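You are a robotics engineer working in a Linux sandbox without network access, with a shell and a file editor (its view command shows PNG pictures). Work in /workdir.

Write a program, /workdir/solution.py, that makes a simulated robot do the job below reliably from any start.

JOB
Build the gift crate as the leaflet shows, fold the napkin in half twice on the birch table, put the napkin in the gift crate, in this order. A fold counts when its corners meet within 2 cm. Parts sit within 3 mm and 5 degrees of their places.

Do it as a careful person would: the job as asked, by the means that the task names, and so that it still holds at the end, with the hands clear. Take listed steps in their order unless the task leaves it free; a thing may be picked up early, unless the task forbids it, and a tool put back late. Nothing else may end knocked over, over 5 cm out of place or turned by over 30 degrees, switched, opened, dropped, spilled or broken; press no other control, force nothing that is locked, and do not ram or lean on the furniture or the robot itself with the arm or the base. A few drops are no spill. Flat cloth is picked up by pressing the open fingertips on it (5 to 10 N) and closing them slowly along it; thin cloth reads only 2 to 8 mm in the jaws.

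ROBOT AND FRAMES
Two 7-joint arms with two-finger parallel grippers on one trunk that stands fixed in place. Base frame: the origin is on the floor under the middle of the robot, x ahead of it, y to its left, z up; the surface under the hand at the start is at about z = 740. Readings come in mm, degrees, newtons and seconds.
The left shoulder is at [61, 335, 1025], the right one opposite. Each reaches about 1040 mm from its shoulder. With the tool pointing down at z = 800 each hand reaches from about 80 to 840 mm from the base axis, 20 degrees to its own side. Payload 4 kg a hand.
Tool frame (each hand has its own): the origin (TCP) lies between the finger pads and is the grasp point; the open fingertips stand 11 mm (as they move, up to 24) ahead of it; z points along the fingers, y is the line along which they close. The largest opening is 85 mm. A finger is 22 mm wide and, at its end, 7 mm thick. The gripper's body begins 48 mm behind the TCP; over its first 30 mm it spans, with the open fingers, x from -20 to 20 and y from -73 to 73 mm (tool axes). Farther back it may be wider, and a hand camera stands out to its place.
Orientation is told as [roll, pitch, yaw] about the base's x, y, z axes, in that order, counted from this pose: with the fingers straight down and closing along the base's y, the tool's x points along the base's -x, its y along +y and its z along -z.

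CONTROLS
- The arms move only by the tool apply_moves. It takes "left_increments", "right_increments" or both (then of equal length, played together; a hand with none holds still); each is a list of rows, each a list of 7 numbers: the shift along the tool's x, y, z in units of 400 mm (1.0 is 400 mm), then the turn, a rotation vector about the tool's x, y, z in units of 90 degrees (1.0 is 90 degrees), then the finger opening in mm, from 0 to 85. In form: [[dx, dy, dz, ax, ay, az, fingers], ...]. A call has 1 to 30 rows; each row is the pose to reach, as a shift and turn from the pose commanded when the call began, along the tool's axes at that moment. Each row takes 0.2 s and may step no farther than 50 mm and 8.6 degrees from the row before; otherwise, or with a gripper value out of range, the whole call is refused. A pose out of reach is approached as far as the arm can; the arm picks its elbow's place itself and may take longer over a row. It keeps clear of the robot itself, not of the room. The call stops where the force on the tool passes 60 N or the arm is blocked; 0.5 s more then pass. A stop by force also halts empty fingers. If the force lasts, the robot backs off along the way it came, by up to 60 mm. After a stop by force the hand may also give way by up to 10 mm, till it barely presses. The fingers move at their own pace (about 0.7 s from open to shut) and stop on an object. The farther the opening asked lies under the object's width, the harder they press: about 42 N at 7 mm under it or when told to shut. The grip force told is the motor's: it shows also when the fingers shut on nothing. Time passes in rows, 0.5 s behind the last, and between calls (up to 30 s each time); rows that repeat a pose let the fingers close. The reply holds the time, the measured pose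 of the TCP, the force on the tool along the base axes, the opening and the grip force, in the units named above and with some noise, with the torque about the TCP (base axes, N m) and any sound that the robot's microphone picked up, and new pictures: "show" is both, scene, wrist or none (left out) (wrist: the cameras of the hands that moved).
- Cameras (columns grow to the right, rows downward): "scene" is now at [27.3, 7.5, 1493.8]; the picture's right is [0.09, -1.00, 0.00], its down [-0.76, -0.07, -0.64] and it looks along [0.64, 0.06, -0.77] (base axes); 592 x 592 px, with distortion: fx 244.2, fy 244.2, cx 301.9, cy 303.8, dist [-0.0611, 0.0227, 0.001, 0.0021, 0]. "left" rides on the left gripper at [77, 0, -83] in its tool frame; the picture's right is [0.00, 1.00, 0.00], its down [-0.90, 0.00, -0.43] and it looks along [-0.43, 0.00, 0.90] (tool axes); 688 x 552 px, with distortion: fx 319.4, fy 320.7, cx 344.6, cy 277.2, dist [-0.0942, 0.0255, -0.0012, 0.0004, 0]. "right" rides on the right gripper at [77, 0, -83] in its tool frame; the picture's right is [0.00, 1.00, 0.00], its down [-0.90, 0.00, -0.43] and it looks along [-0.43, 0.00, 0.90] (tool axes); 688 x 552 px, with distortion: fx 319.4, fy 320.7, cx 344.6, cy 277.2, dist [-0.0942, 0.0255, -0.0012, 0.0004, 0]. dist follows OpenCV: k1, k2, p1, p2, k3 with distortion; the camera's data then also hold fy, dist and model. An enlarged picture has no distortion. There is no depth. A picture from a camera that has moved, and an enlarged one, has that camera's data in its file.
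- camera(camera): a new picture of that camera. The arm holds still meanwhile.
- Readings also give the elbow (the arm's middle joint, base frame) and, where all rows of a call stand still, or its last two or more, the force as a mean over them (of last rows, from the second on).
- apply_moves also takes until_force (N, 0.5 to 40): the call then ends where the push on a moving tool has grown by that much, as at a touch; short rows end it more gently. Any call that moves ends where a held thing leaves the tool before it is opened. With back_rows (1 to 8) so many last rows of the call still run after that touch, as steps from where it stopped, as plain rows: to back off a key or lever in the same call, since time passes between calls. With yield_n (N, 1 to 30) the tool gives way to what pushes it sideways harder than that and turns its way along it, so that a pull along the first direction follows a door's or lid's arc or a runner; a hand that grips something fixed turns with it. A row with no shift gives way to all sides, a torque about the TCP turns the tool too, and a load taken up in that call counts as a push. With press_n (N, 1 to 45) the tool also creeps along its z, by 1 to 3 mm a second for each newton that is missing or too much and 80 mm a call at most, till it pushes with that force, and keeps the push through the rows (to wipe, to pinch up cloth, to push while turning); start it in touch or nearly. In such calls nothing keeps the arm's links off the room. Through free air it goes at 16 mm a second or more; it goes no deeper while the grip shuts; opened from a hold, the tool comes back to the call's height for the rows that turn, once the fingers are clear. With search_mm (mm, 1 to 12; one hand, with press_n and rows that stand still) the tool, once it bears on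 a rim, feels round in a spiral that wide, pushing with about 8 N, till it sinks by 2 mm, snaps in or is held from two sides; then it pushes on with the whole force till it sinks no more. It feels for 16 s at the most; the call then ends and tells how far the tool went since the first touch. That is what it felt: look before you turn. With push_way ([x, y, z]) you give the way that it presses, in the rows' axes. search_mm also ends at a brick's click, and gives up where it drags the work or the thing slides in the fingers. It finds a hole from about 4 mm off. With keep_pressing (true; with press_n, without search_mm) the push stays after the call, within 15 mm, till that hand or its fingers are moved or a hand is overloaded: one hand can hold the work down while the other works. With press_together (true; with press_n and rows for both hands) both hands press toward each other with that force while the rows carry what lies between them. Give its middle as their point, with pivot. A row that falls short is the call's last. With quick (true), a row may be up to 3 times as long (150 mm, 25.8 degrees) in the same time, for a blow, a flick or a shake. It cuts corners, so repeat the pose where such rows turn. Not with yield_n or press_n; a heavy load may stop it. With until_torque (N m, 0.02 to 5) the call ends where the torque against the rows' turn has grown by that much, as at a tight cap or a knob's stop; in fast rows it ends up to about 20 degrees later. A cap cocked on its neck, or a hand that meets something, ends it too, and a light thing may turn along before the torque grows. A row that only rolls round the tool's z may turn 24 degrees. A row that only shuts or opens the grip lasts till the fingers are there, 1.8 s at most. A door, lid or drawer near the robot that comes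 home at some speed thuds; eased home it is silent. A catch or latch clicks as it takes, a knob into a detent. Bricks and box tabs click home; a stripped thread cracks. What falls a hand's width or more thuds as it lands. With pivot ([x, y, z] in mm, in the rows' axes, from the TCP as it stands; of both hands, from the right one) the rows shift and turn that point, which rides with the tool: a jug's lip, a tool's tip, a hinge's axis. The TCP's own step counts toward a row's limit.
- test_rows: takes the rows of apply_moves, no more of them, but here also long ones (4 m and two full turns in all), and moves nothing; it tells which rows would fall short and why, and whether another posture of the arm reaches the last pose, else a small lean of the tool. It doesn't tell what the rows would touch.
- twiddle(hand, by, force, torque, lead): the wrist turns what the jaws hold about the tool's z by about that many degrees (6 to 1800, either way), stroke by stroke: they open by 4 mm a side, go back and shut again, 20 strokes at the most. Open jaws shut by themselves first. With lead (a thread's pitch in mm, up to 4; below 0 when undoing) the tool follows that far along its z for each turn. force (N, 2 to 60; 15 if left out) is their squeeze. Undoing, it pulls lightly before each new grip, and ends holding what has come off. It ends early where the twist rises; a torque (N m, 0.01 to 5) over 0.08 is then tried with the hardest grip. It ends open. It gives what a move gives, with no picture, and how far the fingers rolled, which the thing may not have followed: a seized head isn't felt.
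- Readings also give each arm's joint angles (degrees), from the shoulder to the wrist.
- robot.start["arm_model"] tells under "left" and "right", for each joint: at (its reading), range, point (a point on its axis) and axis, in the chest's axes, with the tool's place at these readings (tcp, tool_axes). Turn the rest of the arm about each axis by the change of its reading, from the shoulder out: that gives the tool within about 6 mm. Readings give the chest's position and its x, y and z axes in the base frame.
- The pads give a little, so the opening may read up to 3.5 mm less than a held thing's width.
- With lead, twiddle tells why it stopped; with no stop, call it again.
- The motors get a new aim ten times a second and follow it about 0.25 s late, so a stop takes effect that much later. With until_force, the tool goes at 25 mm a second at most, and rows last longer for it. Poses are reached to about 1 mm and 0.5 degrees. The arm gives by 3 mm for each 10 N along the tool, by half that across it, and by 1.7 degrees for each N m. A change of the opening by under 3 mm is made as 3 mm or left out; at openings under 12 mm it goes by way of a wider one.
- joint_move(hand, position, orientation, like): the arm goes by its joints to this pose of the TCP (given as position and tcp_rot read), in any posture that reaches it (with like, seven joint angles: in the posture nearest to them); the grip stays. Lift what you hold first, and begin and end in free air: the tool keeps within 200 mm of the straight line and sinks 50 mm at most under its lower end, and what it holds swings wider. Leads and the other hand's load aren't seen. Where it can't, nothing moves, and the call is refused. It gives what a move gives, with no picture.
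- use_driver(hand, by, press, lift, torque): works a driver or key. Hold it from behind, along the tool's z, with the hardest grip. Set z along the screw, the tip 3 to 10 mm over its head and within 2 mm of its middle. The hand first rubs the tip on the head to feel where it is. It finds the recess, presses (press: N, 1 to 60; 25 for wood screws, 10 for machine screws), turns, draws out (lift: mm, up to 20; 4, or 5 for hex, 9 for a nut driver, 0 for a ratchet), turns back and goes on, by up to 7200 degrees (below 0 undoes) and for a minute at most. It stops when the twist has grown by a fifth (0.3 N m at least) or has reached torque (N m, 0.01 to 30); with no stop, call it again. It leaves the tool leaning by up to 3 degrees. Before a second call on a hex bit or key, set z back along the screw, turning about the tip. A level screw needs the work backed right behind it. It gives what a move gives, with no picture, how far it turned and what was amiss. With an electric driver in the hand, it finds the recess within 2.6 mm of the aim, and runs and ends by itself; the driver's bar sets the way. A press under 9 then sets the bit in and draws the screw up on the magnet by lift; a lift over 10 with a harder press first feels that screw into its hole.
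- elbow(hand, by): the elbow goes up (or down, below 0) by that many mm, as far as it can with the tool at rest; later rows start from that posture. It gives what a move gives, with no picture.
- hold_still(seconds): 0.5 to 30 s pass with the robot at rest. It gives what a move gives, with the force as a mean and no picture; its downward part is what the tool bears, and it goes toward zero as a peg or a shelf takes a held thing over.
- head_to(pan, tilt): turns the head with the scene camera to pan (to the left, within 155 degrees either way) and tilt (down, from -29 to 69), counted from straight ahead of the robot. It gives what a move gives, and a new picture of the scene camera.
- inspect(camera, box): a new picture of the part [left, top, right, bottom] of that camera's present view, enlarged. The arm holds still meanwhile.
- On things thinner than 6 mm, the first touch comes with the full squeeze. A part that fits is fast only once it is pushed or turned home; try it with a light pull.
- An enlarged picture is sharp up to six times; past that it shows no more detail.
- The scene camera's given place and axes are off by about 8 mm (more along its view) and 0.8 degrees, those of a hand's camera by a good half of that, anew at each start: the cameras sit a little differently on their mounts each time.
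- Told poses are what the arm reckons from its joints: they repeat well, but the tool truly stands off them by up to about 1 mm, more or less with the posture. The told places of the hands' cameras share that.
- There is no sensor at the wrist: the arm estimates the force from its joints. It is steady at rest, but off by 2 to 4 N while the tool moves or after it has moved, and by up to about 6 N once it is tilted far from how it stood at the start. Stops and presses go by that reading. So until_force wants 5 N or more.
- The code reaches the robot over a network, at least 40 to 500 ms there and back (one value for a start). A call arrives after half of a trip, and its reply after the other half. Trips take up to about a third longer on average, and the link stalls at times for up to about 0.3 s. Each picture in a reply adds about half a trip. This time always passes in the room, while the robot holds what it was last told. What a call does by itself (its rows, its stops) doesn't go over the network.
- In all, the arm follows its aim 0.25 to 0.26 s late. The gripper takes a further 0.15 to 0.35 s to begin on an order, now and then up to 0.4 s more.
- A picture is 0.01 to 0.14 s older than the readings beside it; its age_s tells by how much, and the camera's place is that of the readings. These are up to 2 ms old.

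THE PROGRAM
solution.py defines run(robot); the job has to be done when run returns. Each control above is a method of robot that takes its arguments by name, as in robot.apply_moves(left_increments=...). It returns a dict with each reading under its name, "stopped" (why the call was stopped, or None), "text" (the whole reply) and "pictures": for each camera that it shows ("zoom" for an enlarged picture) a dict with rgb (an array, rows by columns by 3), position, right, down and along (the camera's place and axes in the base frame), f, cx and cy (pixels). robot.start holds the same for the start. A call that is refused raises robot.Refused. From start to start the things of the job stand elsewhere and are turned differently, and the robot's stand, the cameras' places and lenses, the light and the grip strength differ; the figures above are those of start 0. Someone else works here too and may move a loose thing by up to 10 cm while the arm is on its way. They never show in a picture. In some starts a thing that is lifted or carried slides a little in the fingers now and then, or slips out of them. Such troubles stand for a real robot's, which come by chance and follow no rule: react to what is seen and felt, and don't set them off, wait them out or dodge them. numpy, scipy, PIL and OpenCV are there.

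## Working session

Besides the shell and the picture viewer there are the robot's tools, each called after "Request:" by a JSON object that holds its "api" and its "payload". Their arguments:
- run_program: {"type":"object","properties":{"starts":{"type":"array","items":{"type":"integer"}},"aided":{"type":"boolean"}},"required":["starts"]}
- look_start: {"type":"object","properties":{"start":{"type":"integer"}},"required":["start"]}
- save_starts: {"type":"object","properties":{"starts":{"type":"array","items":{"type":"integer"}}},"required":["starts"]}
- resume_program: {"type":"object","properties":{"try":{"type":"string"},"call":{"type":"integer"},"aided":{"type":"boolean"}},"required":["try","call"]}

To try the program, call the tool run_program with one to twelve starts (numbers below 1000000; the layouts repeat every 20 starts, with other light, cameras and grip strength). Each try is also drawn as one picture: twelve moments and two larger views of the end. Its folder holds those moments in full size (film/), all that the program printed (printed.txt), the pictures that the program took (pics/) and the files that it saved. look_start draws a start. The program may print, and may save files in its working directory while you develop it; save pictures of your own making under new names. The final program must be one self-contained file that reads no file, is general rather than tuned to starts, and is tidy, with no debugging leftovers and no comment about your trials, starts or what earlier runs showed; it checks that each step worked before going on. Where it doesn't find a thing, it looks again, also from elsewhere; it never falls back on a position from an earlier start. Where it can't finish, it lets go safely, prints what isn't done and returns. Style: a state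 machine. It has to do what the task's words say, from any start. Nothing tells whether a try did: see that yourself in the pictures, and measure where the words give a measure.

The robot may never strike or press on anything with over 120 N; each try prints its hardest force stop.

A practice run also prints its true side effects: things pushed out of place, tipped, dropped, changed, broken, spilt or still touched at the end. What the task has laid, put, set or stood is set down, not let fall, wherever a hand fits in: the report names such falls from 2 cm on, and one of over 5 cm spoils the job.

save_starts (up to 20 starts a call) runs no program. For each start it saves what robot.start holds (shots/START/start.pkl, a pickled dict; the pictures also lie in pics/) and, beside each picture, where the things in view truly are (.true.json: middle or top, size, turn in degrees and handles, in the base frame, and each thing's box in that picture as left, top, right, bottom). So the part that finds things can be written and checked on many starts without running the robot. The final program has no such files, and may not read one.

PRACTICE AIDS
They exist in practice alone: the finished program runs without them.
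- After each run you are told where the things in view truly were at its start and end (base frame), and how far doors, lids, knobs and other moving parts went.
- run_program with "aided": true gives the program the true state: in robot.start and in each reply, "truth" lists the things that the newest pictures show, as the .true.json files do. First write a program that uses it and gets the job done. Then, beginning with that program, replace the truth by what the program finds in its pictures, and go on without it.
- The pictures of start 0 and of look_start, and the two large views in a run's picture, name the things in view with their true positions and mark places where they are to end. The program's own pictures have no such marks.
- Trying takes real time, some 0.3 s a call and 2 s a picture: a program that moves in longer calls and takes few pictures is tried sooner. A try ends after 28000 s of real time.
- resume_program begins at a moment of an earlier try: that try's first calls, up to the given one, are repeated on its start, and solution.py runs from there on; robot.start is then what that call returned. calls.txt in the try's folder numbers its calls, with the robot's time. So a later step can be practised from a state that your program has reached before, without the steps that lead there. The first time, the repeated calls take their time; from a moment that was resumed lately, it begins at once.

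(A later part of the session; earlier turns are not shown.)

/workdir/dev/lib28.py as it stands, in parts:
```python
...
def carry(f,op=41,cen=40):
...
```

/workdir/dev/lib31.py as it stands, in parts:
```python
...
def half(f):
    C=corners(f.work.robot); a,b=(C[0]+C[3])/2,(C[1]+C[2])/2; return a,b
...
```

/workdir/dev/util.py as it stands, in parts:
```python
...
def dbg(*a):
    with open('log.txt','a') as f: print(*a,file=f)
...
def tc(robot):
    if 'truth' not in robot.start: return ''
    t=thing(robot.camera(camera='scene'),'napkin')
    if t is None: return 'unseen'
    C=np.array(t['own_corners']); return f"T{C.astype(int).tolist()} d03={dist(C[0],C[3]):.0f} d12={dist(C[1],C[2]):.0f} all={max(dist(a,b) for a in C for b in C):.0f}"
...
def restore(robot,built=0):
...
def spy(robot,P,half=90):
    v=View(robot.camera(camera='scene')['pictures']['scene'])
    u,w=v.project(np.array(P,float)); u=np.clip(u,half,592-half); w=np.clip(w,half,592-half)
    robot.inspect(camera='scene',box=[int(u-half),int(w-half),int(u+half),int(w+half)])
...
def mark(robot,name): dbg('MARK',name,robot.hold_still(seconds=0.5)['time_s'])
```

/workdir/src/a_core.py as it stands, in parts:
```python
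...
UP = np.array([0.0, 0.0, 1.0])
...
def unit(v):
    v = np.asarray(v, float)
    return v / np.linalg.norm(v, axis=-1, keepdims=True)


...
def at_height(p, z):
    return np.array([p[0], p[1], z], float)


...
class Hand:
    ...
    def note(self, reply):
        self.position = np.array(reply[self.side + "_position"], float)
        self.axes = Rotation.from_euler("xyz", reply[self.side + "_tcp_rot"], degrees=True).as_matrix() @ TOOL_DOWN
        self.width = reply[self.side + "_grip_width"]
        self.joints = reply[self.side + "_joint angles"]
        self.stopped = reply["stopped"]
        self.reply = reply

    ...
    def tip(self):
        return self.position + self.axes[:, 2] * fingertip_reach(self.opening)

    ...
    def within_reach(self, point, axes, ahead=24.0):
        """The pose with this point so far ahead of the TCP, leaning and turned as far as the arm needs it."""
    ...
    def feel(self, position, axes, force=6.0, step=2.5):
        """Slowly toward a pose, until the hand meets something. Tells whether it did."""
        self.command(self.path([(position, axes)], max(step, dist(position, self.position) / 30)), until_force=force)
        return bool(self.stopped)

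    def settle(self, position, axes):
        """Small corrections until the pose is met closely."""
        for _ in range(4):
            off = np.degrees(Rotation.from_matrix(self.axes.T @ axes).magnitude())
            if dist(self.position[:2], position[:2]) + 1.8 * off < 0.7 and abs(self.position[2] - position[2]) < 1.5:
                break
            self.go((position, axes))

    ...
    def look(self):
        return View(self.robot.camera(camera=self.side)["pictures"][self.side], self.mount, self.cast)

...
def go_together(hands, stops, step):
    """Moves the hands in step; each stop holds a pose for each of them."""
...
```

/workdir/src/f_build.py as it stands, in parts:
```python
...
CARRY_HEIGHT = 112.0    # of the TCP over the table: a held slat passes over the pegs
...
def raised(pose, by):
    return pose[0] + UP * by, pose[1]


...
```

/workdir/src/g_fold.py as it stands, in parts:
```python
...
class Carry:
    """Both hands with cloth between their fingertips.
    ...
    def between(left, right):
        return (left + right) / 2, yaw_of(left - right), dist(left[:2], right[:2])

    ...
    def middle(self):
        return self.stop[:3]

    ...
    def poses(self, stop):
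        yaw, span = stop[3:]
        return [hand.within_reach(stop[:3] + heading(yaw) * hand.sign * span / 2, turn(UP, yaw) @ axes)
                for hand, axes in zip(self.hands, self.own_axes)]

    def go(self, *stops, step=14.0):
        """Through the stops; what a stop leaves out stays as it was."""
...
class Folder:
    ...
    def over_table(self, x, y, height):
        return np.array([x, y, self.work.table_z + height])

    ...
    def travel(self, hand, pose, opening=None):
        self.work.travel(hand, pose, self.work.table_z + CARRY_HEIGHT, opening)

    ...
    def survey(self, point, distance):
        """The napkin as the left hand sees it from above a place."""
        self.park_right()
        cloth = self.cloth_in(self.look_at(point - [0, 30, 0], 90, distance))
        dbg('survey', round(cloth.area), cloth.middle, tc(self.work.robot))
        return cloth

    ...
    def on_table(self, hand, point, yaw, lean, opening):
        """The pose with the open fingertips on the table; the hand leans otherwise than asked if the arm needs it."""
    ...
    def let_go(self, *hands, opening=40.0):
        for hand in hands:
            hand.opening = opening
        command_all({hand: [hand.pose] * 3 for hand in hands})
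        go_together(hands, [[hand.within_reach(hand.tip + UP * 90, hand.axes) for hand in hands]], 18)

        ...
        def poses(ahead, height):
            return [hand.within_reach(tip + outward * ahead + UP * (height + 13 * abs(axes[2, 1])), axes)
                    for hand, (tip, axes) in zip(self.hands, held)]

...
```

```bash
cd /workdir; cat src/g_fold.py
```

```text
# ---------------------------------------------------------------- folding the napkin

PINCH_OPENING = 41.0
LEAST_PINCH = 1.4       # the jaws read at least this much with cloth well between them
CORNER_DEPTH, CORNER_INSET = 24.0, 13.0     # where a single corner is held: from its edge, and along it
END_DEPTH, END_INSET = 30.0, 20.0           # the same for the corners of the folded napkin


class Carry:
    """Both hands with cloth between their fingertips.

    A stop is their middle, then the yaw of the line from the right one to the left, and their span.
    """

    def __init__(self, left, right):
        self.hands = (left, right)
        self.stop = np.hstack(self.between(left.tip, right.tip))
        self.own_axes = [turn(UP, -self.yaw) @ hand.axes for hand in self.hands]

    @staticmethod
    def between(left, right):
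        return (left + right) / 2, yaw_of(left - right), dist(left[:2], right[:2])

    @property
    def middle(self):
        return self.stop[:3]

    @property
    def yaw(self):
        return self.stop[3]

    @property
    def span(self):
        return self.stop[4]

    def poses(self, stop):
        yaw, span = stop[3:]
        return [hand.within_reach(stop[:3] + heading(yaw) * hand.sign * span / 2, turn(UP, yaw) @ axes)
                for hand, axes in zip(self.hands, self.own_axes)]

    def go(self, *stops, step=14.0):
        """Through the stops; what a stop leaves out stays as it was."""
        poses = []
        for middle, *rest in stops:
            stop = np.array([*middle, *rest, *self.stop[3 + len(rest):]])
            count = int(max(dist(stop[:3], self.middle) / 45, abs(stop[3] - self.yaw) / 10)) + 1
            poses += [self.poses(between) for between in np.linspace(self.stop, stop, count + 1)[1:]]
            self.stop = stop
        go_together(self.hands, poses, step)
        if min(hand.width for hand in self.hands) < LEAST_PINCH / 2:
            raise Interrupted("the napkin has left the fingers")

    def stretch(self):
        """Draws the hands apart until the cloth between them is taut."""
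        for _ in range(6):
            rows = [self.poses(self.stop + [0, 0, 0, 0, more]) for more in np.arange(4, 64, 4)]
            taut = command_all(dict(zip(self.hands, zip(*rows))), until_force=7)
            self.stop[4] = dist(*(hand.tip for hand in self.hands))
            if taut or self.span > 430:
                break
        dbg('taut', round(self.span), [h.width for h in self.hands])
        self.go((self.middle, self.yaw, self.span - 2))

    def shake(self):
        """Swings the hanging cloth to and fro, so that hems and flutes fall out."""
        across = np.r_[heading(self.yaw + 90), 0, 0]
        rows = [self.poses(self.stop + across * shift) for shift in [28, 28, -28, -28] * 2 + [0] * 6]
        if command_all(dict(zip(self.hands, zip(*rows))), quick=True):
            raise Interrupted(self.hands[0].stopped)


class Folder:
    """The states that fold the napkin and lay it in the crate. Each returns the state that follows."""

    def __init__(self, work):
        self.work, self.left, self.right = work, work.left, work.right
        self.hands = (self.left, self.right)
        self.near_edge = self.left_edge = self.lane = None      # the table's edges; the y along which cloth is laid
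        self.tray = self.bundle = self.carry = None
        self.corners = None     # the two that matter next, the left hand's first

    # -- seeing

    def over_table(self, x, y, height):
        return np.array([x, y, self.work.table_z + height])

    def in_lane(self, from_edge, height):
        return self.over_table(self.near_edge + from_edge, self.lane, height)

    def travel(self, hand, pose, opening=None):
        self.work.travel(hand, pose, self.work.table_z + CARRY_HEIGHT, opening)

    def park_right(self):
        self.travel(self.right, (self.over_table(400, self.work.crate.middle[1] - 60, 280), tool_axes(-90)), 60)

    def look_at(self, point, yaw, distance):
        self.travel(self.left, self.left.within_reach(point, tool_axes(yaw), distance), 85)
        return self.left.look()

    def cloth_in(self, view, height=2.0):
        work = self.work
        grid = Grid((self.near_edge - 30, work.crate.middle[1]), (self.near_edge + 600, self.left_edge + 30),
                    work.table_z + height, 1.0)
        return Cloth(view, grid, ~work.crate.covers(grid.points) & (work.stand.gap_to(grid.points) > 0))

    def survey(self, point, distance):
        """The napkin as the left hand sees it from above a place."""
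        self.park_right()
        cloth = self.cloth_in(self.look_at(point - [0, 30, 0], 90, distance))
        dbg('survey', round(cloth.area), cloth.middle, tc(self.work.robot))
        return cloth

    def see_corners(self, guesses, inward, reach):
        """Each hand looks for its corner of one edge; the cloth lies inward (1 or -1) of the line between them."""
        yaw = yaw_of(guesses[0] - guesses[1])
        found = [find_corner(hand.look(), guess, (-hand.sign * heading(yaw), heading(yaw - 90 * inward)), reach)
                 for hand, guess in zip(self.hands, guesses)]
        return None if any(corner is None for corner in found) else np.array(found)

    # -- handling

    def inside(self, corners, inward, depth, inset):
        """The points so far from an edge and from its two corners."""
        yaw = yaw_of(corners[0] - corners[1])
        return [at_height(corner, self.work.table_z) + heading(yaw - 90 * inward) * depth - heading(yaw) * hand.sign * inset
                for hand, corner in zip(self.hands, corners)]

    def on_table(self, hand, point, yaw, lean, opening):
        """The pose with the open fingertips on the table; the hand leans otherwise than asked if the arm needs it."""
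        for change in sorted(range(-30, 31, 2), key=abs):
            axes = tool_axes(yaw, lean + change)
            pose = (at_height(point, self.work.table_z) - axes[:, 2] * fingertip_reach(opening), axes)
            if hand.reaches(*pose):
                return pose
        raise Trouble("the napkin is out of reach")

    def grasps(self, points, opening):
        """Poses that shut across the line between two points. Close together, the hands turn their cameras outward."""
        _, yaw, span = Carry.between(*points)
        turns, leans = ((0, -180), (0, 0)) if span > 190 else ((180, 0), (4, 14))
        return {hand: self.on_table(hand, point, yaw + own, lean, opening)
                for hand, point, own, lean in zip(self.hands, points, turns, leans)}

    def hover(self, poses, opening, height=60.0):
        """Brings the open hands over their poses, each from its own side."""
        room = max(0.0, 300 - (poses[self.left][0][1] - poses[self.right][0][1])) / 2
        for hand, (position, axes) in poses.items():
            beside = at_height(position, self.work.table_z + CARRY_HEIGHT) + [0, hand.sign * room, 0]
            self.travel(hand, hand.within_reach(beside, axes, 0), opening)
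        go_together(self.hands, [[raised(pose, height) for pose in poses.values()]], 25)

    def pinch(self, poses, height=14.0, still=np.zeros(3)):
        """Presses the open fingertips on the cloth and shuts them along it. Tells whether all hands hold it.

        The fingers on the side that still points to stay where they are.
        """
        go_together(list(poses), [[raised(pose, height) for pose in poses.values()]], 20)
        rows = {}
        for hand, pose in poses.items():
            hand.settle(*raised(pose, height))
            hand.feel(*raised(pose, -8), 5)
            opening, rows[hand.side + "_increments"] = hand.opening, []
            for hand.opening in (opening, *np.arange(opening, 11, -3), 0.0, 0.0, 0.0):
                rows[hand.side + "_increments"].append(
                    hand.row((hand.position + still * (opening - hand.opening) / 2, hand.axes)))
        dbg('touch', [h.tip.round() for h in poses])
        reply = self.work.robot.apply_moves(**rows, press_n=7)
        for hand in poses:
            hand.note(reply)
        dbg('pinch', [h.width for h in poses], tc(self.work.robot))
        return all(hand.width >= LEAST_PINCH for hand in poses)

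    def let_go(self, *hands, opening=40.0):
        for hand in hands:
            hand.opening = opening
        command_all({hand: [hand.pose] * 3 for hand in hands})
        go_together(hands, [[hand.within_reach(hand.tip + UP * 90, hand.axes) for hand in hands]], 18)

    def smooth_out(self):
        """Sets the pinched cloth down and opens the fingers along it, so that the pleat between them flattens."""
        for hand in self.hands:
            hand.feel(*raised(hand.pose, -10), 5)
        rows = [[0.0] * 6 + [float(width)] for width in (0, 0, *np.arange(11, PINCH_OPENING + 1, 3), PINCH_OPENING)]
        reply = self.work.robot.apply_moves(left_increments=rows, right_increments=rows, press_n=5)
        for hand in self.hands:
            hand.note(reply)
            hand.opening = PINCH_OPENING
        self.let_go(*self.hands, opening=PINCH_OPENING)

    def stroke_corners_out(self, outward):
        """Lets the held corners go and strokes their hems, which the pinch has turned back, outward."""
        held = [(hand.tip, hand.axes) for hand in self.hands]

        def poses(ahead, height):
            return [hand.within_reach(tip + outward * ahead + UP * (height + 13 * abs(axes[2, 1])), axes)
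                    for hand, (tip, axes) in zip(self.hands, held)]

        for hand in self.hands:
            hand.opening = 26.0
        rows = [poses(0, 0), poses(5, 0), poses(10, 0), poses(13, 0), poses(13, 0), poses(13, 6), poses(13, 12)]
        command_all(dict(zip(self.hands, zip(*rows))))
        dbg('opened', tc(self.work.robot))
        go_together(self.hands, [poses(24, 12), poses(35, 4)], 4)
        for hand in self.hands:
            hand.feel(hand.position + outward * 3 - UP * 14, hand.axes, 5)
        dbg('pressed', tc(self.work.robot))
        go_together(self.hands, [poses(35, 80)], 12)

    def pull(self, *tips):
        """The left hand takes what it holds through these points."""
        self.left.go(*(self.left.within_reach(tip, self.left.axes) for tip in tips), step=15)

    def lift_and_stretch(self, height):
        self.carry = carry = Carry(*self.hands)
        carry.go((carry.middle + UP * 50,), (self.in_lane(170, height), 90, carry.span - 12), step=20)
        carry.stretch()
        carry.shake()

    def along_lane(self, *stops, step=14.0):
        """Carries the cloth through stops that are given from the table's edge and over its top."""
        self.carry.go(*((self.in_lane(*stop), 90) for stop in stops), step=step)

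    def over_corners(self, inward, inset, *stops, step):
        """Carries the held edge through stops that are given from the lying edge and over the table."""
        lying = [self.inside(self.corners, inward, depth, inset) for depth, _ in stops]
        span = self.carry.span
        self.carry.go(*((middle + UP * height, yaw, min(span, own_span)) for (middle, yaw, own_span), (_, height)
                        in zip((Carry.between(*points) for points in lying), stops)), step=step)

    # -- states: out of the tray

    def get_to_know(self):
        """Sets the left camera right by the crate's pegs, and finds the table's edges."""
        work, left = self.work, self.left
        self.travel(self.right, (self.over_table(400, work.crate.middle[1] - 330, 320), tool_axes(-90)), 60)
        left.take_posture(self.over_table(430, 300, 320), 90)
        views = [self.look_at(work.crate.middle + UP * PEG_HEIGHT, yaw, distance)
                 for yaw, distance in ((0, 140), (20, 330), (90, 230), (180, 130), (225, 310))]
        mount, fit = calibrate_on_pegs(views, work.crate, work.built)
        dbg('mount L', mount, fit)
        left.mount = mount
        inside = self.over_table(420, work.crate.middle[1] + 370, 0)
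        view = self.look_at(inside, 90, 360)
        view.cast = left.cast = colour_cast(view, work.stand)
        dbg('cast', left.cast)
        self.near_edge = inside[0] - table_edge(view, inside, heading(180), 245)
        inside = self.over_table(self.near_edge + 170, inside[1] + 200, 0)
        self.left_edge = inside[1] + table_edge(view, inside, heading(90), 230)
        crate_end = work.crate.pegs()[:, 1].max() + 20
        self.lane = max(crate_end + 215, min(self.left_edge - 285, 335))
        dbg('edges', self.near_edge, self.left_edge, self.lane)
        self.bundle = self.cloth_in(view, 25).middle
        return self.free_corner

    def free_corner(self):
        """Takes the bundle's near left corner by its crest and lays it out in front of the tray."""
        left = self.left
        view = self.look_at(at_height(self.bundle, self.work.table_z + TRAY_HEIGHT), 180, 200)
        self.tray, fit = find_tray(view, at_height(self.cloth_in(view, 22).middle, self.work.table_z + TRAY_HEIGHT), 25)
        ahead, aside = heading(self.tray.yaw), heading(self.tray.yaw + 90)
        dbg('tray', self.tray.middle, self.tray.yaw, fit)
        crest = self.tray.middle - ahead * 69 + aside * 83
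        axes = tool_axes(self.tray.yaw + 180)
        pose = (at_height(crest, self.work.table_z + 20) - axes[:, 2] * 24, axes)
        self.travel(left, raised(pose, 70), 56)
        left.go(pose, step=12)
        left.opening = 0.0
        left.note(self.work.robot.apply_moves(left_increments=[[0.0] * 6 + [float(w)] for w in (48, 40, 32, 24, 16, 0, 0, 0)]))
        dbg('snatch', left.width)
        goal = crest - ahead * 97 + aside * 31
        goal[1] = min(goal[1], self.left_edge - 35)
        self.pull(self.over_table(*crest[:2], 50), self.over_table(*goal[:2], 50), self.over_table(*goal[:2], 6))
        self.let_go(left, opening=60)
        return self.draw_out

    def draw_out(self):
        """Draws the napkin out of the tray by its near right corner."""
        left = self.left
        ahead, aside = heading(self.tray.yaw), heading(self.tray.yaw + 90)
        cloth = self.cloth_in(self.look_at(self.tray.middle - ahead * 40, self.tray.yaw + 180, 200), TRAY_HEIGHT)
        point = cloth.farthest(-aside - ahead) + ahead * 18 + aside * 38
        pose = self.on_table(left, point, self.tray.yaw + 180, 0, 60)
        self.travel(left, raised(pose, 80), 60)
        self.pinch({left: pose}, 28)
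        goal = self.over_table(self.near_edge + 140, max(self.lane - 130, min(point[1] - 110, 270)), 56)
        self.pull(self.over_table(*point[:2], 56), goal, goal - UP * 51)
        self.let_go(left, opening=60)
        return self.spread

    def spread(self):
        """Lifts the napkin near two corners, stretches it and draws it over the table's edge, which smooths it."""
        cloth = self.survey(self.in_lane(200, 0), 330)
        corners = [cloth.farthest(heading(135)), cloth.farthest(heading(225))]
        aside = unit(corners[0] - corners[1])
        points = [cloth.border(point, aside * hand.sign, 20) - aside * hand.sign * 14
                  for hand, point in zip(self.hands, self.inside(corners, 1, 55, 40))]
        poses = self.grasps(points, 56)
        self.hover(poses, 56)
        self.pinch(poses, 20)
        self.lift_and_stretch(290)
        dbg('hang', tc(self.work.robot), [h.tip.round() for h in self.hands])
        self.along_lane((-18, 270), step=22)
        self.along_lane((-18, 210), (60, 190), (240, 32), (265, 10))
        self.let_go(*self.hands)
        return self.take_corners

    # -- states: the first fold

    def take_corners(self):
        """Takes the two near corners, each between a finger on the cloth and a finger on the bare table."""
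        cloth = self.survey(self.in_lane(170, 0), 290)
        corners = [cloth.farthest(heading(135)), cloth.farthest(heading(225))]
        self.hover(self.grasps(self.inside(corners, 1, 2, CORNER_INSET), 44), 44)
        corners = self.see_corners(corners, 1, 30)
        if corners is None or not 295 < dist(*corners) < 330:
            return self.spread
        self.pinch(self.grasps(self.inside(corners, 1, CORNER_DEPTH - 22, CORNER_INSET), 44),
                   still=heading(yaw_of(corners[0] - corners[1]) - 90))
        self.lift_and_stretch(315)
        return self.lay_half

    def lay_half(self):
        """Smooths the hanging napkin over the table's edge, then lays its lower half down, free edge away."""
        self.along_lane((-18, 315), step=22)
        self.along_lane((-18, 200), (100, 170), (250, 150))
        self.along_lane((262, 310), step=20)
        self.along_lane((262, 290), (215, 235), (130, 170), (25, 155))
        dbg('half laid', tc(self.work.robot))
        self.corners = self.see_corners([self.in_lane(215, 2) + [0, side * 157, 0] for side in (1, -1)], -1, 50)
        if self.corners is None:
            raise Trouble("no corners")
        return self.close_half

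    def close_half(self):
        """Brings the held corners onto the lying ones."""
        self.over_corners(-1, 11, (160, 136 + LIFT), (115, 95 + LIFT), (72, 48 + LIFT), step=12)
        dbg('near', tc(self.work.robot))
        corners = self.see_corners(self.corners, -1, 25)
        if corners is not None:
            self.corners = corners
        self.over_corners(-1, 11, (36, 16 + LIFT / 2), (22, 4), step=6)
        dbg('landed', tc(self.work.robot), [h.tip.round() for h in self.hands])
        self.stroke_corners_out(heading(self.carry.yaw - 90))
        dbg('FOLDED 1', tc(self.work.robot))
        return self.take_end

    # -- states: the second fold

    def take_right_edge(self, cloth, depth):
        yaw = cloth.weave(cloth.middle, 200)
        corners = [cloth.farthest(heading(yaw - 45)), cloth.farthest(heading(yaw - 135))]
        self.hover(self.grasps(self.inside(corners, -1, depth, END_INSET), PINCH_OPENING), PINCH_OPENING)
        corners = self.see_corners(corners, -1, 30)
        if corners is None:
            raise Trouble("no corners")
        self.pinch(self.grasps(self.inside(corners, -1, depth, END_INSET), PINCH_OPENING))
        self.carry = Carry(*self.hands)

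    def take_end(self):
        """Pinches both layers near the half's right end and lifts it clear of the table."""
        self.take_right_edge(self.survey(self.in_lane(150, 0), 270), END_DEPTH)
        carry = self.carry
        carry.go((carry.middle + heading(carry.yaw + 90) * 15 + UP * 70,), step=10)
        dbg('up', tc(self.work.robot))
        return self.lay_quarter

    def lay_quarter(self):
        """Lays the lower end of the hanging half down, free edge to the right."""
        carry = self.carry

        def stop(to_left, height):
            return self.in_lane(150, height) + [0, to_left - 150, 0], 0

        carry.go(stop(30, 315), step=16)
        carry.stretch()
        dbg('hang', tc(self.work.robot))
        carry.go(stop(-10, 300), stop(0, 275), stop(75, 195), stop(185, 140))
        dbg('laid', tc(self.work.robot))
        self.corners = self.see_corners([self.in_lane(150 + side * 78, 2) - [0, 120, 0] for side in (1, -1)], -1, 60)
        if self.corners is None:
            raise Trouble("no corners")
        return self.close_quarter

    def close_quarter(self):
        """Brings the held end onto the lying one; its hem meets it first and is laid down backward."""
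        self.over_corners(-1, END_INSET, (130, 125), (60, 62), step=12)
        dbg('near', tc(self.work.robot))
        corners = self.see_corners(self.corners, -1, 25)
        if corners is not None:
            self.corners = corners
        self.over_corners(-1, END_INSET, (14, 26), (12, 17), (END_DEPTH - 6, 6), step=6)
        dbg('landed', tc(self.work.robot), [h.tip.round() for h in self.hands])
        self.smooth_out()
        dbg('FOLDED 2', tc(self.work.robot))
        return self.take_quarter

    # -- states: into the crate

    def take_quarter(self):
        """Pinches all layers near the corners, which keeps them together."""
        self.take_right_edge(self.survey(self.carry.middle + [0, 40, 0], 220), 36)
        carry = self.carry
        inward = heading(carry.yaw + 90)
        carry.go((carry.middle + inward * 10 + UP * 40,), (carry.middle + inward * 50 + UP * 150,), step=12)
        dbg('hang', tc(self.work.robot), [h.width for h in self.hands])
        return self.put_in_crate

    def put_in_crate(self):
        """Lowers the hanging quarter beside the left wall and lays it down across the floor."""
        carry, crate = self.carry, self.work.crate
        yaw = nearest_turn(crate.yaw, 0, 90)

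        def stop(to_right, height):
            return crate.middle + heading(yaw - 90) * to_right + UP * height, yaw

        carry.go((at_height(carry.middle, crate.middle[2] + 200),), stop(-65, 200), step=20)
        dbg('over', tc(self.work.robot))
        carry.go(stop(-72, 125), stop(-65, 100), stop(25, 40), stop(56, 28), stop(44, 8), step=10)
        dbg('down', tc(self.work.robot), crate.middle)
        self.smooth_out()
        dbg('IN', tc(self.work.robot))
        self.park_right()
        self.look_at(crate.middle, 0, 200)
        return None

    def recover(self):
        dbg(st(self.left)); dbg(st(self.right))
        raise Trouble("stopped")
LIFT=15
```

```bash
cd /workdir; cat src/d_cloth.py src/z_run.py; cat dev/ov.py dev/sh dev/mark dev/m.py; cat dev/off.py
```

```text
# ---------------------------------------------------------------- seeing the napkin

NAPKIN_SIDE = 320.0
STRIPE = 7.5            # the width of the check's white stripes; one may run along an edge
TRAY_SIZE, TRAY_HEIGHT = np.array([170.0, 200.0]), 16.0


def yellow(view, points):
    """How surely (0 to 1) the points show the napkin's yellow fields."""
    red, blue = view.tints(points)
    return ramp(blue, -0.45, -0.68) * ramp(red + blue * 0.6, 0.05, -0.05) * view.shows(points)


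def table_edge(view, inside, outward, length):
    """How far outward from a point on the table its edge lies: the sharpest drop in brightness."""
    steps = np.arange(0, length, 1.0)
    points = inside + steps[:, None, None] * outward + np.arange(-70, 70, 4.0)[:, None] * np.cross(UP, outward)
    green = view.colours(points)[..., 1]
    drops = np.median((green[:-6] - green[6:]) * view.shows(points[6:]), 1)
    return float(steps[np.argmax(ndimage.gaussian_filter1d(drops, 1.5))] + 3)


class Tray:
    def __init__(self, middle, yaw):
        self.middle, self.yaw = np.array(middle, float), float(yaw)

    def gap_to(self, points):
        """From the rim outward; below 0 inside."""
        beyond = abs((np.asarray(points) - self.middle) @ turn(UP, self.yaw))[..., :2] - TRAY_SIZE / 2
        return np.linalg.norm(np.maximum(beyond, 0), axis=-1) + np.minimum(beyond.max(-1), 0)


def find_tray(view, about, reach):
    """The tray, full or empty, by its rim against the wood, and the fit (up to 1)."""
    grid = Grid(about - reach - 150, about + reach + 150, about[2], 1.5)
    blue = view.tints(grid.points)[1]
    wood = ramp(blue, -0.06, -0.16) * ramp(blue, -0.62, -0.5) * view.shows(grid.points)
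    other = (1 - wood) * view.shows(grid.points)
    shares = np.linspace(-0.8, 0.8, 14)[:, None]
    near = np.linalg.norm(grid.points - about, axis=-1) <= reach
    best = (-1.0, None)
    for yaw in np.arange(-45, 45, 1.5):
        outward = np.repeat([heading(yaw + side)[:2] for side in range(0, 360, 90)], len(shares), 0)
        rim = (outward @ turn(UP, yaw)[:2, :2] + np.tile(shares, (4, 1)) * (outward @ turn(UP, yaw - 90)[:2, :2]))
        rim = rim * TRAY_SIZE / 2 @ turn(UP, -yaw)[:2, :2]
        fits = near * (slid_mean(other, (rim - 2.5 * outward) / grid.step)
                       + slid_mean(wood, (rim + 3.5 * outward) / grid.step) - 1)
        if fits.max() > best[0]:
            best = (float(fits.max()), Tray(grid.point(peak(fits)), yaw))
    return best[1], best[0]


class Cloth:
    """The napkin in a picture, taken to lie level. The outline runs round its yellow fields."""

    def __init__(self, view, grid, allowed):
        self.view, self.grid = view, grid
        self.yellow = yellow(view, grid.points) * allowed
        fields = ndimage.binary_opening(self.yellow > 0.5, iterations=2).astype(np.uint8)
        disc = cv2.getStructuringElement(cv2.MORPH_ELLIPSE, (int(24 / grid.step) | 1,) * 2)
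        joined = cv2.morphologyEx(fields, cv2.MORPH_CLOSE, disc, borderValue=0)
        contours = cv2.findContours(joined, cv2.RETR_EXTERNAL, cv2.CHAIN_APPROX_NONE)[0]
        contour = max(contours, key=cv2.contourArea, default=np.zeros((1, 1, 2), np.int32))
        self.mask = cv2.fillPoly(np.zeros_like(fields), [contour], 1) > 0
        self.outline = grid.point(contour[:, 0, ::-1])
        self.area = self.mask.sum() * grid.step ** 2
        self.middle = grid.points[self.mask].mean(0)

    def farthest(self, direction):
        return self.outline[np.argmax(self.outline @ direction)]

    def weave(self, point, radius):
        """The yaw, within 45 degrees of 0, along which the stripes run round a point."""
        along_x, along_y = np.gradient(ndimage.gaussian_filter(self.yellow, 2 / self.grid.step))
        near = self.mask & (np.linalg.norm(self.grid.points - point, axis=-1) < radius)
        slopes = (along_x + 1j * along_y)[near]
        return float(np.degrees(np.angle((slopes ** 4 / (abs(slopes) ** 2 + 1e-9)).sum())) / 4)

    def border(self, point, outward, half_width=12.0):
        """Where the outline lies, seen from a point in the given direction."""
        steps = np.arange(-60, 340, 0.5)
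        aside = np.linspace(-half_width, half_width, 7)[:, None, None] * np.cross(UP, outward)
        inside = self.grid.read(self.mask.astype(np.float32), point + aside + steps[:, None] * outward) > 0.5
        return point + outward * np.percentile(np.where(inside, steps, steps[0]).max(1), 70)


def find_corner(view, guess, ways, reach):
    return None


# ---------------------------------------------------------------- the job

class Work:
    """The hands, and what is known of the table and the things on it."""

    def __init__(self, robot):
        self.robot = robot
        self.left, self.right = Hand(robot, "left"), Hand(robot, "right")
        self.table_z = 740.0
        self.stand = self.crate = None
        self.progress = "nothing is built"
        self.visits = collections.Counter()

    def note_progress(self, text):
        self.progress = text
        self.visits.clear()
        dbg('==', text, self.right.reply['time_s'])

    def travel(self, hand, pose, lowest, opening=None, balls=HAND_BALLS):
        """To a pose, no lower than given on the way. Goes round the leaflet, and makes wide turns in the open."""
        start, end = ((at_height(p, max(p[2], lowest)), axes) for p, axes in (hand.pose, pose))
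        spin = abs(hand.wrist_yaw(end[1]) - hand.wrist_yaw(start[1]))
        stops = [start, end]
        if dist(start[0][:2], end[0][:2]) < 5 and hand.position[2] > pose[0][2] and dist(start[1], end[1]) < 0.1:
            stops = []
        elif self.stand:
            if spin > 60 and min(dist(p[:2], hand.shoulder[:2]) for p in (start[0], end[0])) < 320:
                open_spot = self.stand.in_front(np.array([450.0, end[0][1], max(start[0][2], end[0][2])]))
                stops = [start, (open_spot, start[1]), (open_spot, end[1]), end]
            gaps = [self.stand.gap_to_hand(*way, balls) for way in [start] + hand.path(stops, 15)]
            if min(gaps) < min(20, gaps[0] - 2, gaps[-1] - 2):
                stops[1:1] = [(self.stand.in_front(start[0]), start[1])]
                stops[-1:-1] = [(self.stand.in_front(end[0]), end[1])]
        hand.go(*stops, pose, opening=opening)

    def measure_crate(self, hand, view, guess, built, reach, pegs=(0, 1, 2, 3)):
        """Takes the crate's pose from its pegs, enlarging them if they are faint. Tells whether they showed."""
        crate, fits = fit_crate([view], guess, built, reach, pegs)
        dbg('crate', crate.middle, round(crate.yaw, 2), fits)
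        if np.median(fits) < 0.3 or (len(pegs) == 2 and fits.min() < 0.3):
            zooms = [hand.look_closer(view, np.array([foot, foot + UP * PEG_HEIGHT]), 60)
                     for foot in guess.pegs()[list(pegs)]]
            crate, fits = fit_crate(zooms, guess, built, reach, pegs)
            dbg('crate zoom', crate.middle, round(crate.yaw, 2), fits)
            if np.sort(fits)[len(pegs) // 4] < 0.22:
                return False
        self.crate = crate
        return True

    def locate_crate(self, hand, built, views=()):
        """Measures the crate from above; where it is not as last seen, looks for it. Returns the last picture."""
        stations = itertools.chain(views, STATIONS[1:] + STATIONS[:1])
        guess, reach = self.crate, 4
        while True:
            if guess:
                yaw = nearest_turn(guess.yaw, hand.wrist_yaw(hand.axes), 90)
                self.travel(hand, (guess.middle + UP * 180, tool_axes(yaw)), self.table_z + CARRY_HEIGHT,
                            min(hand.opening, SLAT_OPENING))
                view = hand.look()
                if self.measure_crate(hand, view, guess, built, reach):
                    return view
            view = next(stations, None)
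            if view is None:
                raise Trouble("the crate was not found")
            if not isinstance(view, View):
                self.travel(hand, (np.array(view) + UP * self.table_z, tool_axes(-90)), self.table_z + CARRY_HEIGHT)
                view = hand.look()
            grid = Grid((200, -500), (720, 280), self.table_z + BASE_HEIGHT, 2.5)
            guess, fit = find_crate(view, grid, built, self.crate.yaw if self.crate else 0.0)
            dbg('find crate', guess.middle, guess.yaw, fit)
            guess, reach = (guess if fit > 0.25 else None), 10


def run(robot):
    work = Work(robot)
    builder = Builder(work, None)
    work.left.rise(1060)
    work.left.go((np.array([400, 420, 1080.0]), tool_axes(40)))
    work.right.rise(1060)
    work.right.take_posture(np.array([450, -380, 1060.0]), -90)
    state = builder.get_to_know
    try:
        while state:
            work.visits[state.__name__] += 1
            if work.visits[state.__name__] > 8:
                raise Trouble(f"{state.__name__} keeps failing")
            try:
                dbg('-', state.__name__)
                state = state()
            except Interrupted as why:
                dbg('INTERRUPTED', why, st(work.right))
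                state = state.__self__.recover
    except Trouble as trouble:
        print(f"Not finished: {trouble}; {work.progress}.")
# usage: ov.py run# "indices" [starts]  -> ortho views of left pics
exec(open('dev/off.py').read())
R=runs_of(*map(int,sys.argv[1].split(','))); idx=[int(x) for x in sys.argv[2].split()]
if len(sys.argv)>3 and sys.argv[3]: R=[r for r in R if r.split('start')[1] in sys.argv[3].split()]
step=float(sys.argv[4]) if len(sys.argv)>4 else 1.0
ims=[]
for r in R:
    e=[float(x) for x in re.search(r'edges (.*)',open(f'runs/{r}/log.txt').read()).group(1).split()]
    V=lviews(r)
    for k in idx:
        if k>=len(V): ims.append(np.zeros((5,5,3))); continue
        g=Grid((e[0]-20,e[2]-260),(e[0]+380,e[2]+200),742,step)
        im=V[k].colours(g.points)*V[k].shows(g.points)[...,None]; im=im*min(2.0,200/np.percentile(im,97))
        im=up(np.clip(im,0,255)).astype(np.uint8).copy()
        cv2.putText(im,r[4:]+' '+V[k].name[-12:-9],(4,14),0,0.5,(255,255,255)); ims.append(im)
save('v/a.png',tile(ims,int(sys.argv[5]) if len(sys.argv)>5 else max(len(idx),min(len(ims),4))))
# usage: sh run# [regex of lines]; compact log
cd /workdir; for d in runs/$(printf %03d $1)_*; do echo "## $d"; grep -E "^(${2:-.})" $d/log.txt | sed 's/array//g; s/  */ /g; s/\.0\b//g; s/, /,/g; s/\. *\([], ]\)/\1/g; s/[()]//g; s/,74[0-4]\]/]/g; s/\],\[/|/g; s/\[\[/[/g; s/\]\]/]/g' | cut -c1-${3:-170}; tail -2 $d/printed.txt; done
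cd /workdir; for d in runs/$(printf %03d $1)_*; do echo -n "$d: "; grep MARK $d/log.txt | while read a n t; do echo -n "$n=$(awk -v t=$t '$2+0<=t+0.051 {c=$1} END {print c}' $d/calls.txt) "; done; echo; done
import sys
from PIL import Image, ImageDraw
def mosaic(out,files,cols=3,w=688):
    ims=[Image.open(f).convert('RGB') for f in files]
    ims=[i.resize((w,int(i.size[1]*w/i.size[0])),Image.LANCZOS) for i in ims]
    h=max(i.size[1] for i in ims); rows=(len(ims)+cols-1)//cols
    W=Image.new('RGB',(min(cols,len(ims))*w,rows*h))
    for k,(i,f) in enumerate(zip(ims,files)):
        d=ImageDraw.Draw(i); t=f.split('/'); t=(t[1] if len(t)>2 else '')+' '+t[-1]
        d.rectangle([0,0,6*len(t)+4,12],fill=0); d.text((2,0),t,fill=(255,255,0)); W.paste(i,((k%cols)*w,(k//cols)*h))
    W.save(out)
if __name__=='__main__':
    mosaic(sys.argv[1],sys.argv[4:],int(sys.argv[2]),int(sys.argv[3]))
import json,glob,os,pickle,sys,time
import numpy as np
from PIL import Image
def loadpic(png):
    d=json.load(open(png[:-4]+'.json')); d['rgb']=np.array(Image.open(png).convert('RGB')); return d
def pics(run,kind='*'): return sorted(glob.glob(f'runs/{run}/pics/*_{kind}.png'))
def truth(s): return json.load(open(f'shots/{s%20}/pics/000_scene.true.json'))['things']
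for f in sorted(glob.glob('src/*.py')): exec(compile(open(f).read(),f,'exec'))
np.set_printoptions(precision=2,suppress=True,linewidth=200)
def save(name,img):
    img=np.asarray(img)
    if img.dtype!=np.uint8: img=np.clip(img,0,255).astype(np.uint8)
    Image.fromarray(img).save(name)
def tile(ims,cols):
    h=max(i.shape[0] for i in ims); w=max(i.shape[1] for i in ims); rows=(len(ims)+cols-1)//cols
    W=np.zeros((rows*h,cols*w,3),np.uint8)
    for k,i in enumerate(ims):
        if i.ndim==2: i=np.dstack([i]*3)
        W[(k//cols)*h:(k//cols)*h+i.shape[0],(k%cols)*w:(k%cols)*w+i.shape[1]]=np.clip(i,0,255)
    return W
import re
def run_mount(run):
    for l in open(f'runs/{run}/log.txt'):
        if l.startswith('mount'): return np.array(re.findall(r'-?\d+\.?\d*',l[l.index('['):l.index(']')]),float)
def run_start(run): return int(run.split('start')[1])
def runs_of(*n): return [os.path.basename(d) for k in n for d in sorted(glob.glob(f'runs/{k:03d}_start*'))]
def tslat(t):
    c=np.array(t['centre'])+UP*4.8; return Slat(t['name'].split()[0],[c+heading(t['yaw'])*104*e for e in (-1,1)])
def tcrate(s):
    c=[t for t in truth(s) if t['name']=='gift crate' and 'centre' in t][0]; return Crate(at_height(c['centre'],751),c['yaw']+90)
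def tstand(s):
    l=[t for t in truth(s) if t['name']=='crate leaflet'][0]; a=l['yaw']+90
    return Stand(at_height(np.array(l['centre'])-heading(a)*93-heading(a+90)*210,740),a)
def tool_of(v):
    told=np.column_stack([v.picture[k] for k in ("right","down","along")])
    a=np.radians(25.5); C=np.array([[0,1,0],[-np.cos(a),0,-np.sin(a)],[-np.sin(a),0,np.cos(a)]]).T
    axes=told@C.T; return np.array(v.picture['position'])-axes@[77,0,-83],axes
def held_pics(run):
    m=run_mount(run); P=pics(run,'right'); cast=colour_cast(View(loadpic(P[2]),m),tstand(run_start(run))); out=[]
    for p in P:
        z=json.load(open(p[:-4]+'.json'))['position'][2]
        if 885<z<945:
            v=View(loadpic(p),m,cast); pos,ax=tool_of(v); v.name=p
            for c in ('purple','orange'):
                if paint(v,pos+np.array([[x,y,17] for x in (30,50,70) for y in (-5,5)])@ax.T,c).mean()>0.8: out.append((v,(pos,ax),c))
    return out
def logvec(run,key):
    for l in open(f'runs/{run}/log.txt'):
        if l.startswith(key): return np.array(re.findall(r'-?\d+\.?\d*',l[l.index('['):l.index(']')]),float)
def lviews(run,kind='left'): 
    out=[]
    for p in pics(run,kind):
        v=View(loadpic(p),logvec(run,'mount L'),logvec(run,'cast')); v.name=p; out.append(v)
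    return out
def up(img): return img[::-1,::-1]
```

View /workdir/start0/pics/000_scene.png

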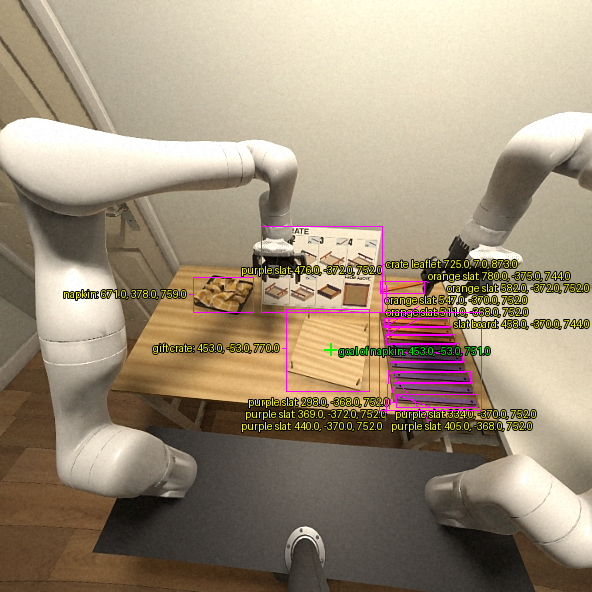

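```bash
cd /workdir; cat > dev/lib34.py <<'F'
def staged(f,poses,press=7,height=14.0,stages=(0.6,0.27,0)):
    H=list(poses); robot=f.work.robot
    go_together(H,[[raised(p,height) for p in poses.values()]],20)
    for h,p in poses.items():
        h.settle(*raised(p,height)); h.feel(*raised(p,-8),5)
    rows={}
    for h in H:
        op=h.opening; W=[op]
        for s in stages:
            W+=list(np.linspace(W[-1],max(op*s,12),6)[1:]) if s else [12,0,0]
            W+=[W[-1]]*3
        rows[h.side+'_increments']=[[0.0]*6+[float(x)] for x in W]
    r=robot.apply_moves(**rows,press_n=press)
    for h in H: h.note(r); h.opening=0.0
    dbg('pinch',[h.width for h in H],tc(robot))
def take2(f,points,ops,turns,leans):
    _,yaw,span=Carry.between(*points)
    P={h:f.on_table(h,p,yaw+t,l,o) for h,p,t,l,o in zip(f.hands,points,turns,leans,ops)}
    room=max(0.0,300-(P[f.left][0][1]-P[f.right][0][1]))/2
    for (h,(p,ax)),o in zip(P.items(),ops):
        f.travel(h,h.within_reach(at_height(p,f.work.table_z+CARRY_HEIGHT)+[0,h.sign*room,0],ax,0),o)
    go_together(f.hands,[[raised(p,60) for p in P.values()]],25)
    staged(f,P); f.carry=Carry(*f.hands); return f.carry
def looks(f,P=None):
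    for h in f.hands: h.look()
    spy(f.work.robot,f.carry.middle-UP*50 if P is None else P,60)
F
cat > dev/e34a.py <<'F'
def run(robot):
    w,f=restore(robot); a,b=half(f); m=(a+b)/2; n=np.cross(unit(a-b),UP)
    c=take2(f,[m+n*(150-22),m+n*20],(62,62),(180,0),(0,0))
    c.go((c.middle+UP*70,),(c.middle+UP*185,),step=12); dbg('up',[h.width for h in f.hands],[h.tip.round() for h in f.hands],tc(robot)); looks(f); mark(robot,'hang')
    x=c.middle[0]; S=lambda y,h:(f.over_table(x,y,h),)
    c.go(S(290,185),S(290,150),S(260,110),S(190,40),step=12); dbg('swept',tc(robot)); looks(f)
    c.go(S(140,25),S(120,6),step=12); dbg('laid',tc(robot))
    f.let_go(*f.hands,opening=36); dbg('FOLDED 2',tc(robot))
    f.survey(f.over_table(x+30,200,0),200)
F
cat dev/lib30.py dev/lib31.py dev/lib34.py dev/e34a.py > dev/e34.py; bash dev/mk e34 053_start121,053_start123,053_start137,053_start138
```

```text
(no output)
```

Request:
{"api": "resume_program", "payload": {"try": "064_start123", "call": 134, "aided": true}}

```text
start 123: the program crashed; ended at 335 s after 25 calls; force stops 0; side effects: gift napkin is still touched; picture: runs/071_start123/film.png
truly, at the start (base frame, mm): gift crate middle [391.0, -134.0, 770.0], turned -84.0 degrees; purple slat middle [248.0, -418.0, 752.0], turned -90.0 degrees; purple slat middle [284.0, -420.0, 752.0], turned -90.0 degrees; orange slat middle [461.0, -418.0, 752.0], turned -90.0 degrees; orange slat middle [497.0, -420.0, 752.0], turned -90.0 degrees; purple slat middle [319.0, -422.0, 752.0], turned -90.0 degrees; purple slat middle [355.0, -418.0, 752.0], turned -90.0 degrees; orange slat middle [532.0, -422.0, 752.0], turned -90.0 degrees; orange slat middle [685.0, -449.0, 744.0], turned -71.0 degrees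; purple slat middle [390.0, -420.0, 752.0], turned -90.0 degrees; purple slat middle [426.0, -422.0, 752.0], turned -90.0 degrees; napkin middle [671.0, 365.0, 759.0], its own corners [[601.0, 463.0, 745.0], [585.0, 281.0, 756.0], [739.0, 264.0, 745.0], [760.0, 444.0, 745.0]], 30% lying open; birch table top [498.0, 0.0, 740.0], turned -90.0 degrees; gift crate top [391.0, -134.0, 751.0], turned -84.0 degrees; crate leaflet middle [649.0, -48.0, 873.0], turned -90.0 degrees; slat board middle [408.0, -420.0, 744.0], turned -90.0 degrees
truly, at the end (base frame, mm): gift crate middle [391.0, -134.0, 770.0], turned -84.0 degrees; purple slat middle [248.0, -418.0, 752.0], turned -90.0 degrees; purple slat middle [284.0, -420.0, 752.0], turned -90.0 degrees; orange slat middle [497.0, -420.0, 752.0], turned -90.0 degrees; purple slat middle [319.0, -422.0, 752.0], turned -90.0 degrees; purple slat middle [355.0, -418.0, 752.0], turned -90.0 degrees; orange slat middle [532.0, -422.0, 752.0], turned -90.0 degrees; orange slat middle [685.0, -449.0, 744.0], turned -71.0 degrees; napkin middle [402.0, 228.0, 765.0], its own corners [[316.0, 300.0, 741.0], [331.0, 257.0, 741.0], [337.0, 286.0, 741.0], [334.0, 298.0, 741.0]], 18% lying open; birch table top [498.0, 0.0, 740.0], turned -90.0 degrees; gift crate top [391.0, -134.0, 751.0], turned -84.0 degrees; napkin tray middle [672.0, 364.0, 748.0], turned -94.0 degrees; crate leaflet middle [649.0, -48.0, 873.0], turned -90.0 degrees
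Traceback (most recent call last):
  File "solution.py", line 1912, in run
    c.go(S(290,185),S(290,150),S(260,110),S(190,40),step=12); dbg('swept',tc(robot)); looks(f)
    ~~~~^^^^^^^^^^^^^^^^^^^^^^^^^^^^^^^^^^^^^^^^^^^^^^^^^^^^
  File "solution.py", line 1267, in go
    go_together(self.hands, poses, step)
    ~~~~~~~~~~~^^^^^^^^^^^^^^^^^^^^^^^^^
  File "solution.py", line 358, in go_together
    raise Interrupted("an arm fell short")
<run_path>.Interrupted: an arm fell short
```

```bash
cd /workdir; bash dev/sh 71 "pinch|up|swept|laid|FOLD|int"; bash dev/mark 71; ls runs/071*/pics | grep png | tr '\n' ' '
```

```text
## runs/071_start123
pinch [3.6,3.2] T[318,363|323,101|327,90|327,368] d03=10 d12=12 all=278
up [2.8,3.2] [452,229,923|342,232,923] T[313,234,792|332,225,789|338,229,774|332,232,777] d03=24 d12=17 all=31
    raise Interrupted("an arm fell short")
<run_path>.Interrupted: an arm fell short
runs/071_start123: hang=158 
167_scene.png 168_scene.png 169_scene.png 186_scene.png 188_scene.png 189_left.png 190_right.png 191_scene.png 192_zoom.png 
```

```bash
cd /workdir; python3 dev/m.py v/a.png 3 520 runs/071*/pics/189_left.png runs/071*/pics/190_right.png runs/071*/pics/192_zoom.png; tail -3 runs/071*/calls.txt | cut -c1-300; ls runs/071*/ runs/071*/film
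```

```text
157 328.7 s inspect
158 330.0 s hold_still
159 335.4 s apply_moves
runs/071_start123/:
calls.txt
film
film.png
log.txt
pics
printed.txt
solution.py

runs/071_start123/film:
00_285s.png
01_285s.png
02_286s.png
03_286s.png
04_286s.png
05_302s.png
06_320s.png
07_321s.png
08_327s.png
09_327s.png
10_328s.png
11_335s.png
```

View /workdir/v/a.png

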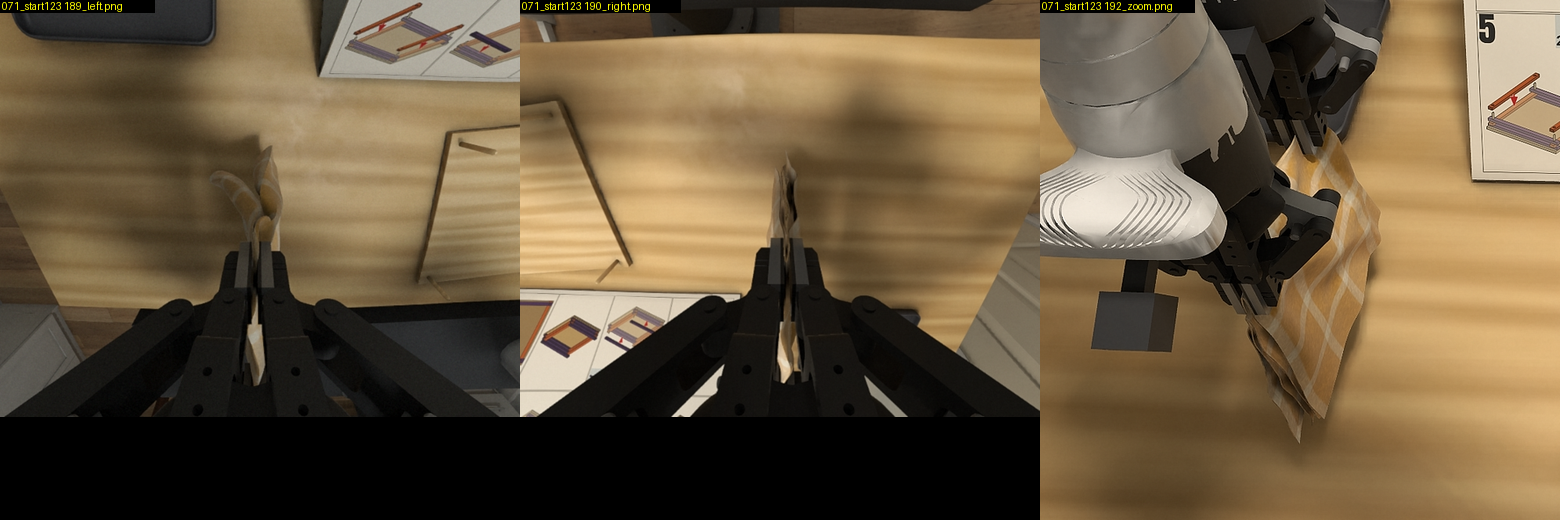

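```bash
cd /workdir; sed -n '135,158p' runs/071*/calls.txt | tr '\n' ';'; grep -E "^(FOLDED|survey)" runs/064_start123/log.txt | tail -2
cat > dev/e35a.py <<'F'
def run(robot):
    w,f=restore(robot); a,b=half(f); m=(a+b)/2; n=np.cross(unit(a-b),UP); dbg('pinch before',tc(robot))
    points=[m+n*(150-22),m+n*INS]; yaw=Carry.between(*points)[1]
    P={h:f.on_table(h,p+[0,DY,0],yaw+t,0,o) for h,p,t,o in zip(f.hands,points,(180,0),OPS)}
    for h,o in zip(f.hands,OPS): h.opening=o
    staged(f,P,press=PRESS); c=f.carry=Carry(*f.hands)
    c.go((c.middle+UP*70,),(c.middle+UP*185,),step=14); dbg('up',[h.width for h in f.hands],[h.tip.round() for h in f.hands],tc(robot)); looks(f); mark(robot,'hang')
F
cat > dev/var <<'F'
# usage: var eN "python assignments" ; builds solution from libs + dev/eN.py
cd /workdir; (cat dev/lib30.py dev/lib31.py dev/lib34.py dev/$1.py; echo "$2") > dev/evar.py; bash dev/mk evar 053_start121,053_start123,053_start137,053_start138
F
bash dev/var e35a "INS=20;DY=0;OPS=(34,34);PRESS=18"
```

```text
135 285.7 s camera;136 285.9 s camera;137 289.1 s apply_moves;138 292.9 s apply_moves;139 295.2 s apply_moves;140 296.5 s apply_moves;141 297.4 s apply_moves;142 298.3 s apply_moves;143 299.2 s apply_moves;144 300.1 s apply_moves;145 302.2 s apply_moves;146 303.1 s apply_moves;147 304.0 s apply_moves;148 305.6 s apply_moves;149 307.8 s apply_moves;150 320.5 s apply_moves;151 320.6 s camera;152 327.3 s apply_moves;153 327.5 s camera;154 327.8 s camera;155 328.1 s camera;156 328.4 s camera;157 328.7 s inspect;158 330.0 s hold_still;FOLDED 1 T[[321, 395, 742], [321, 76, 741], [323, 66, 741], [325, 386, 741]] d03=10 d12=10 all=329
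survey 44528 [396.95 224.47 742.  ] T[[321, 395, 742], [321, 76, 741], [323, 66, 741], [325, 386, 741]] d03=10 d12=10 all=329
```

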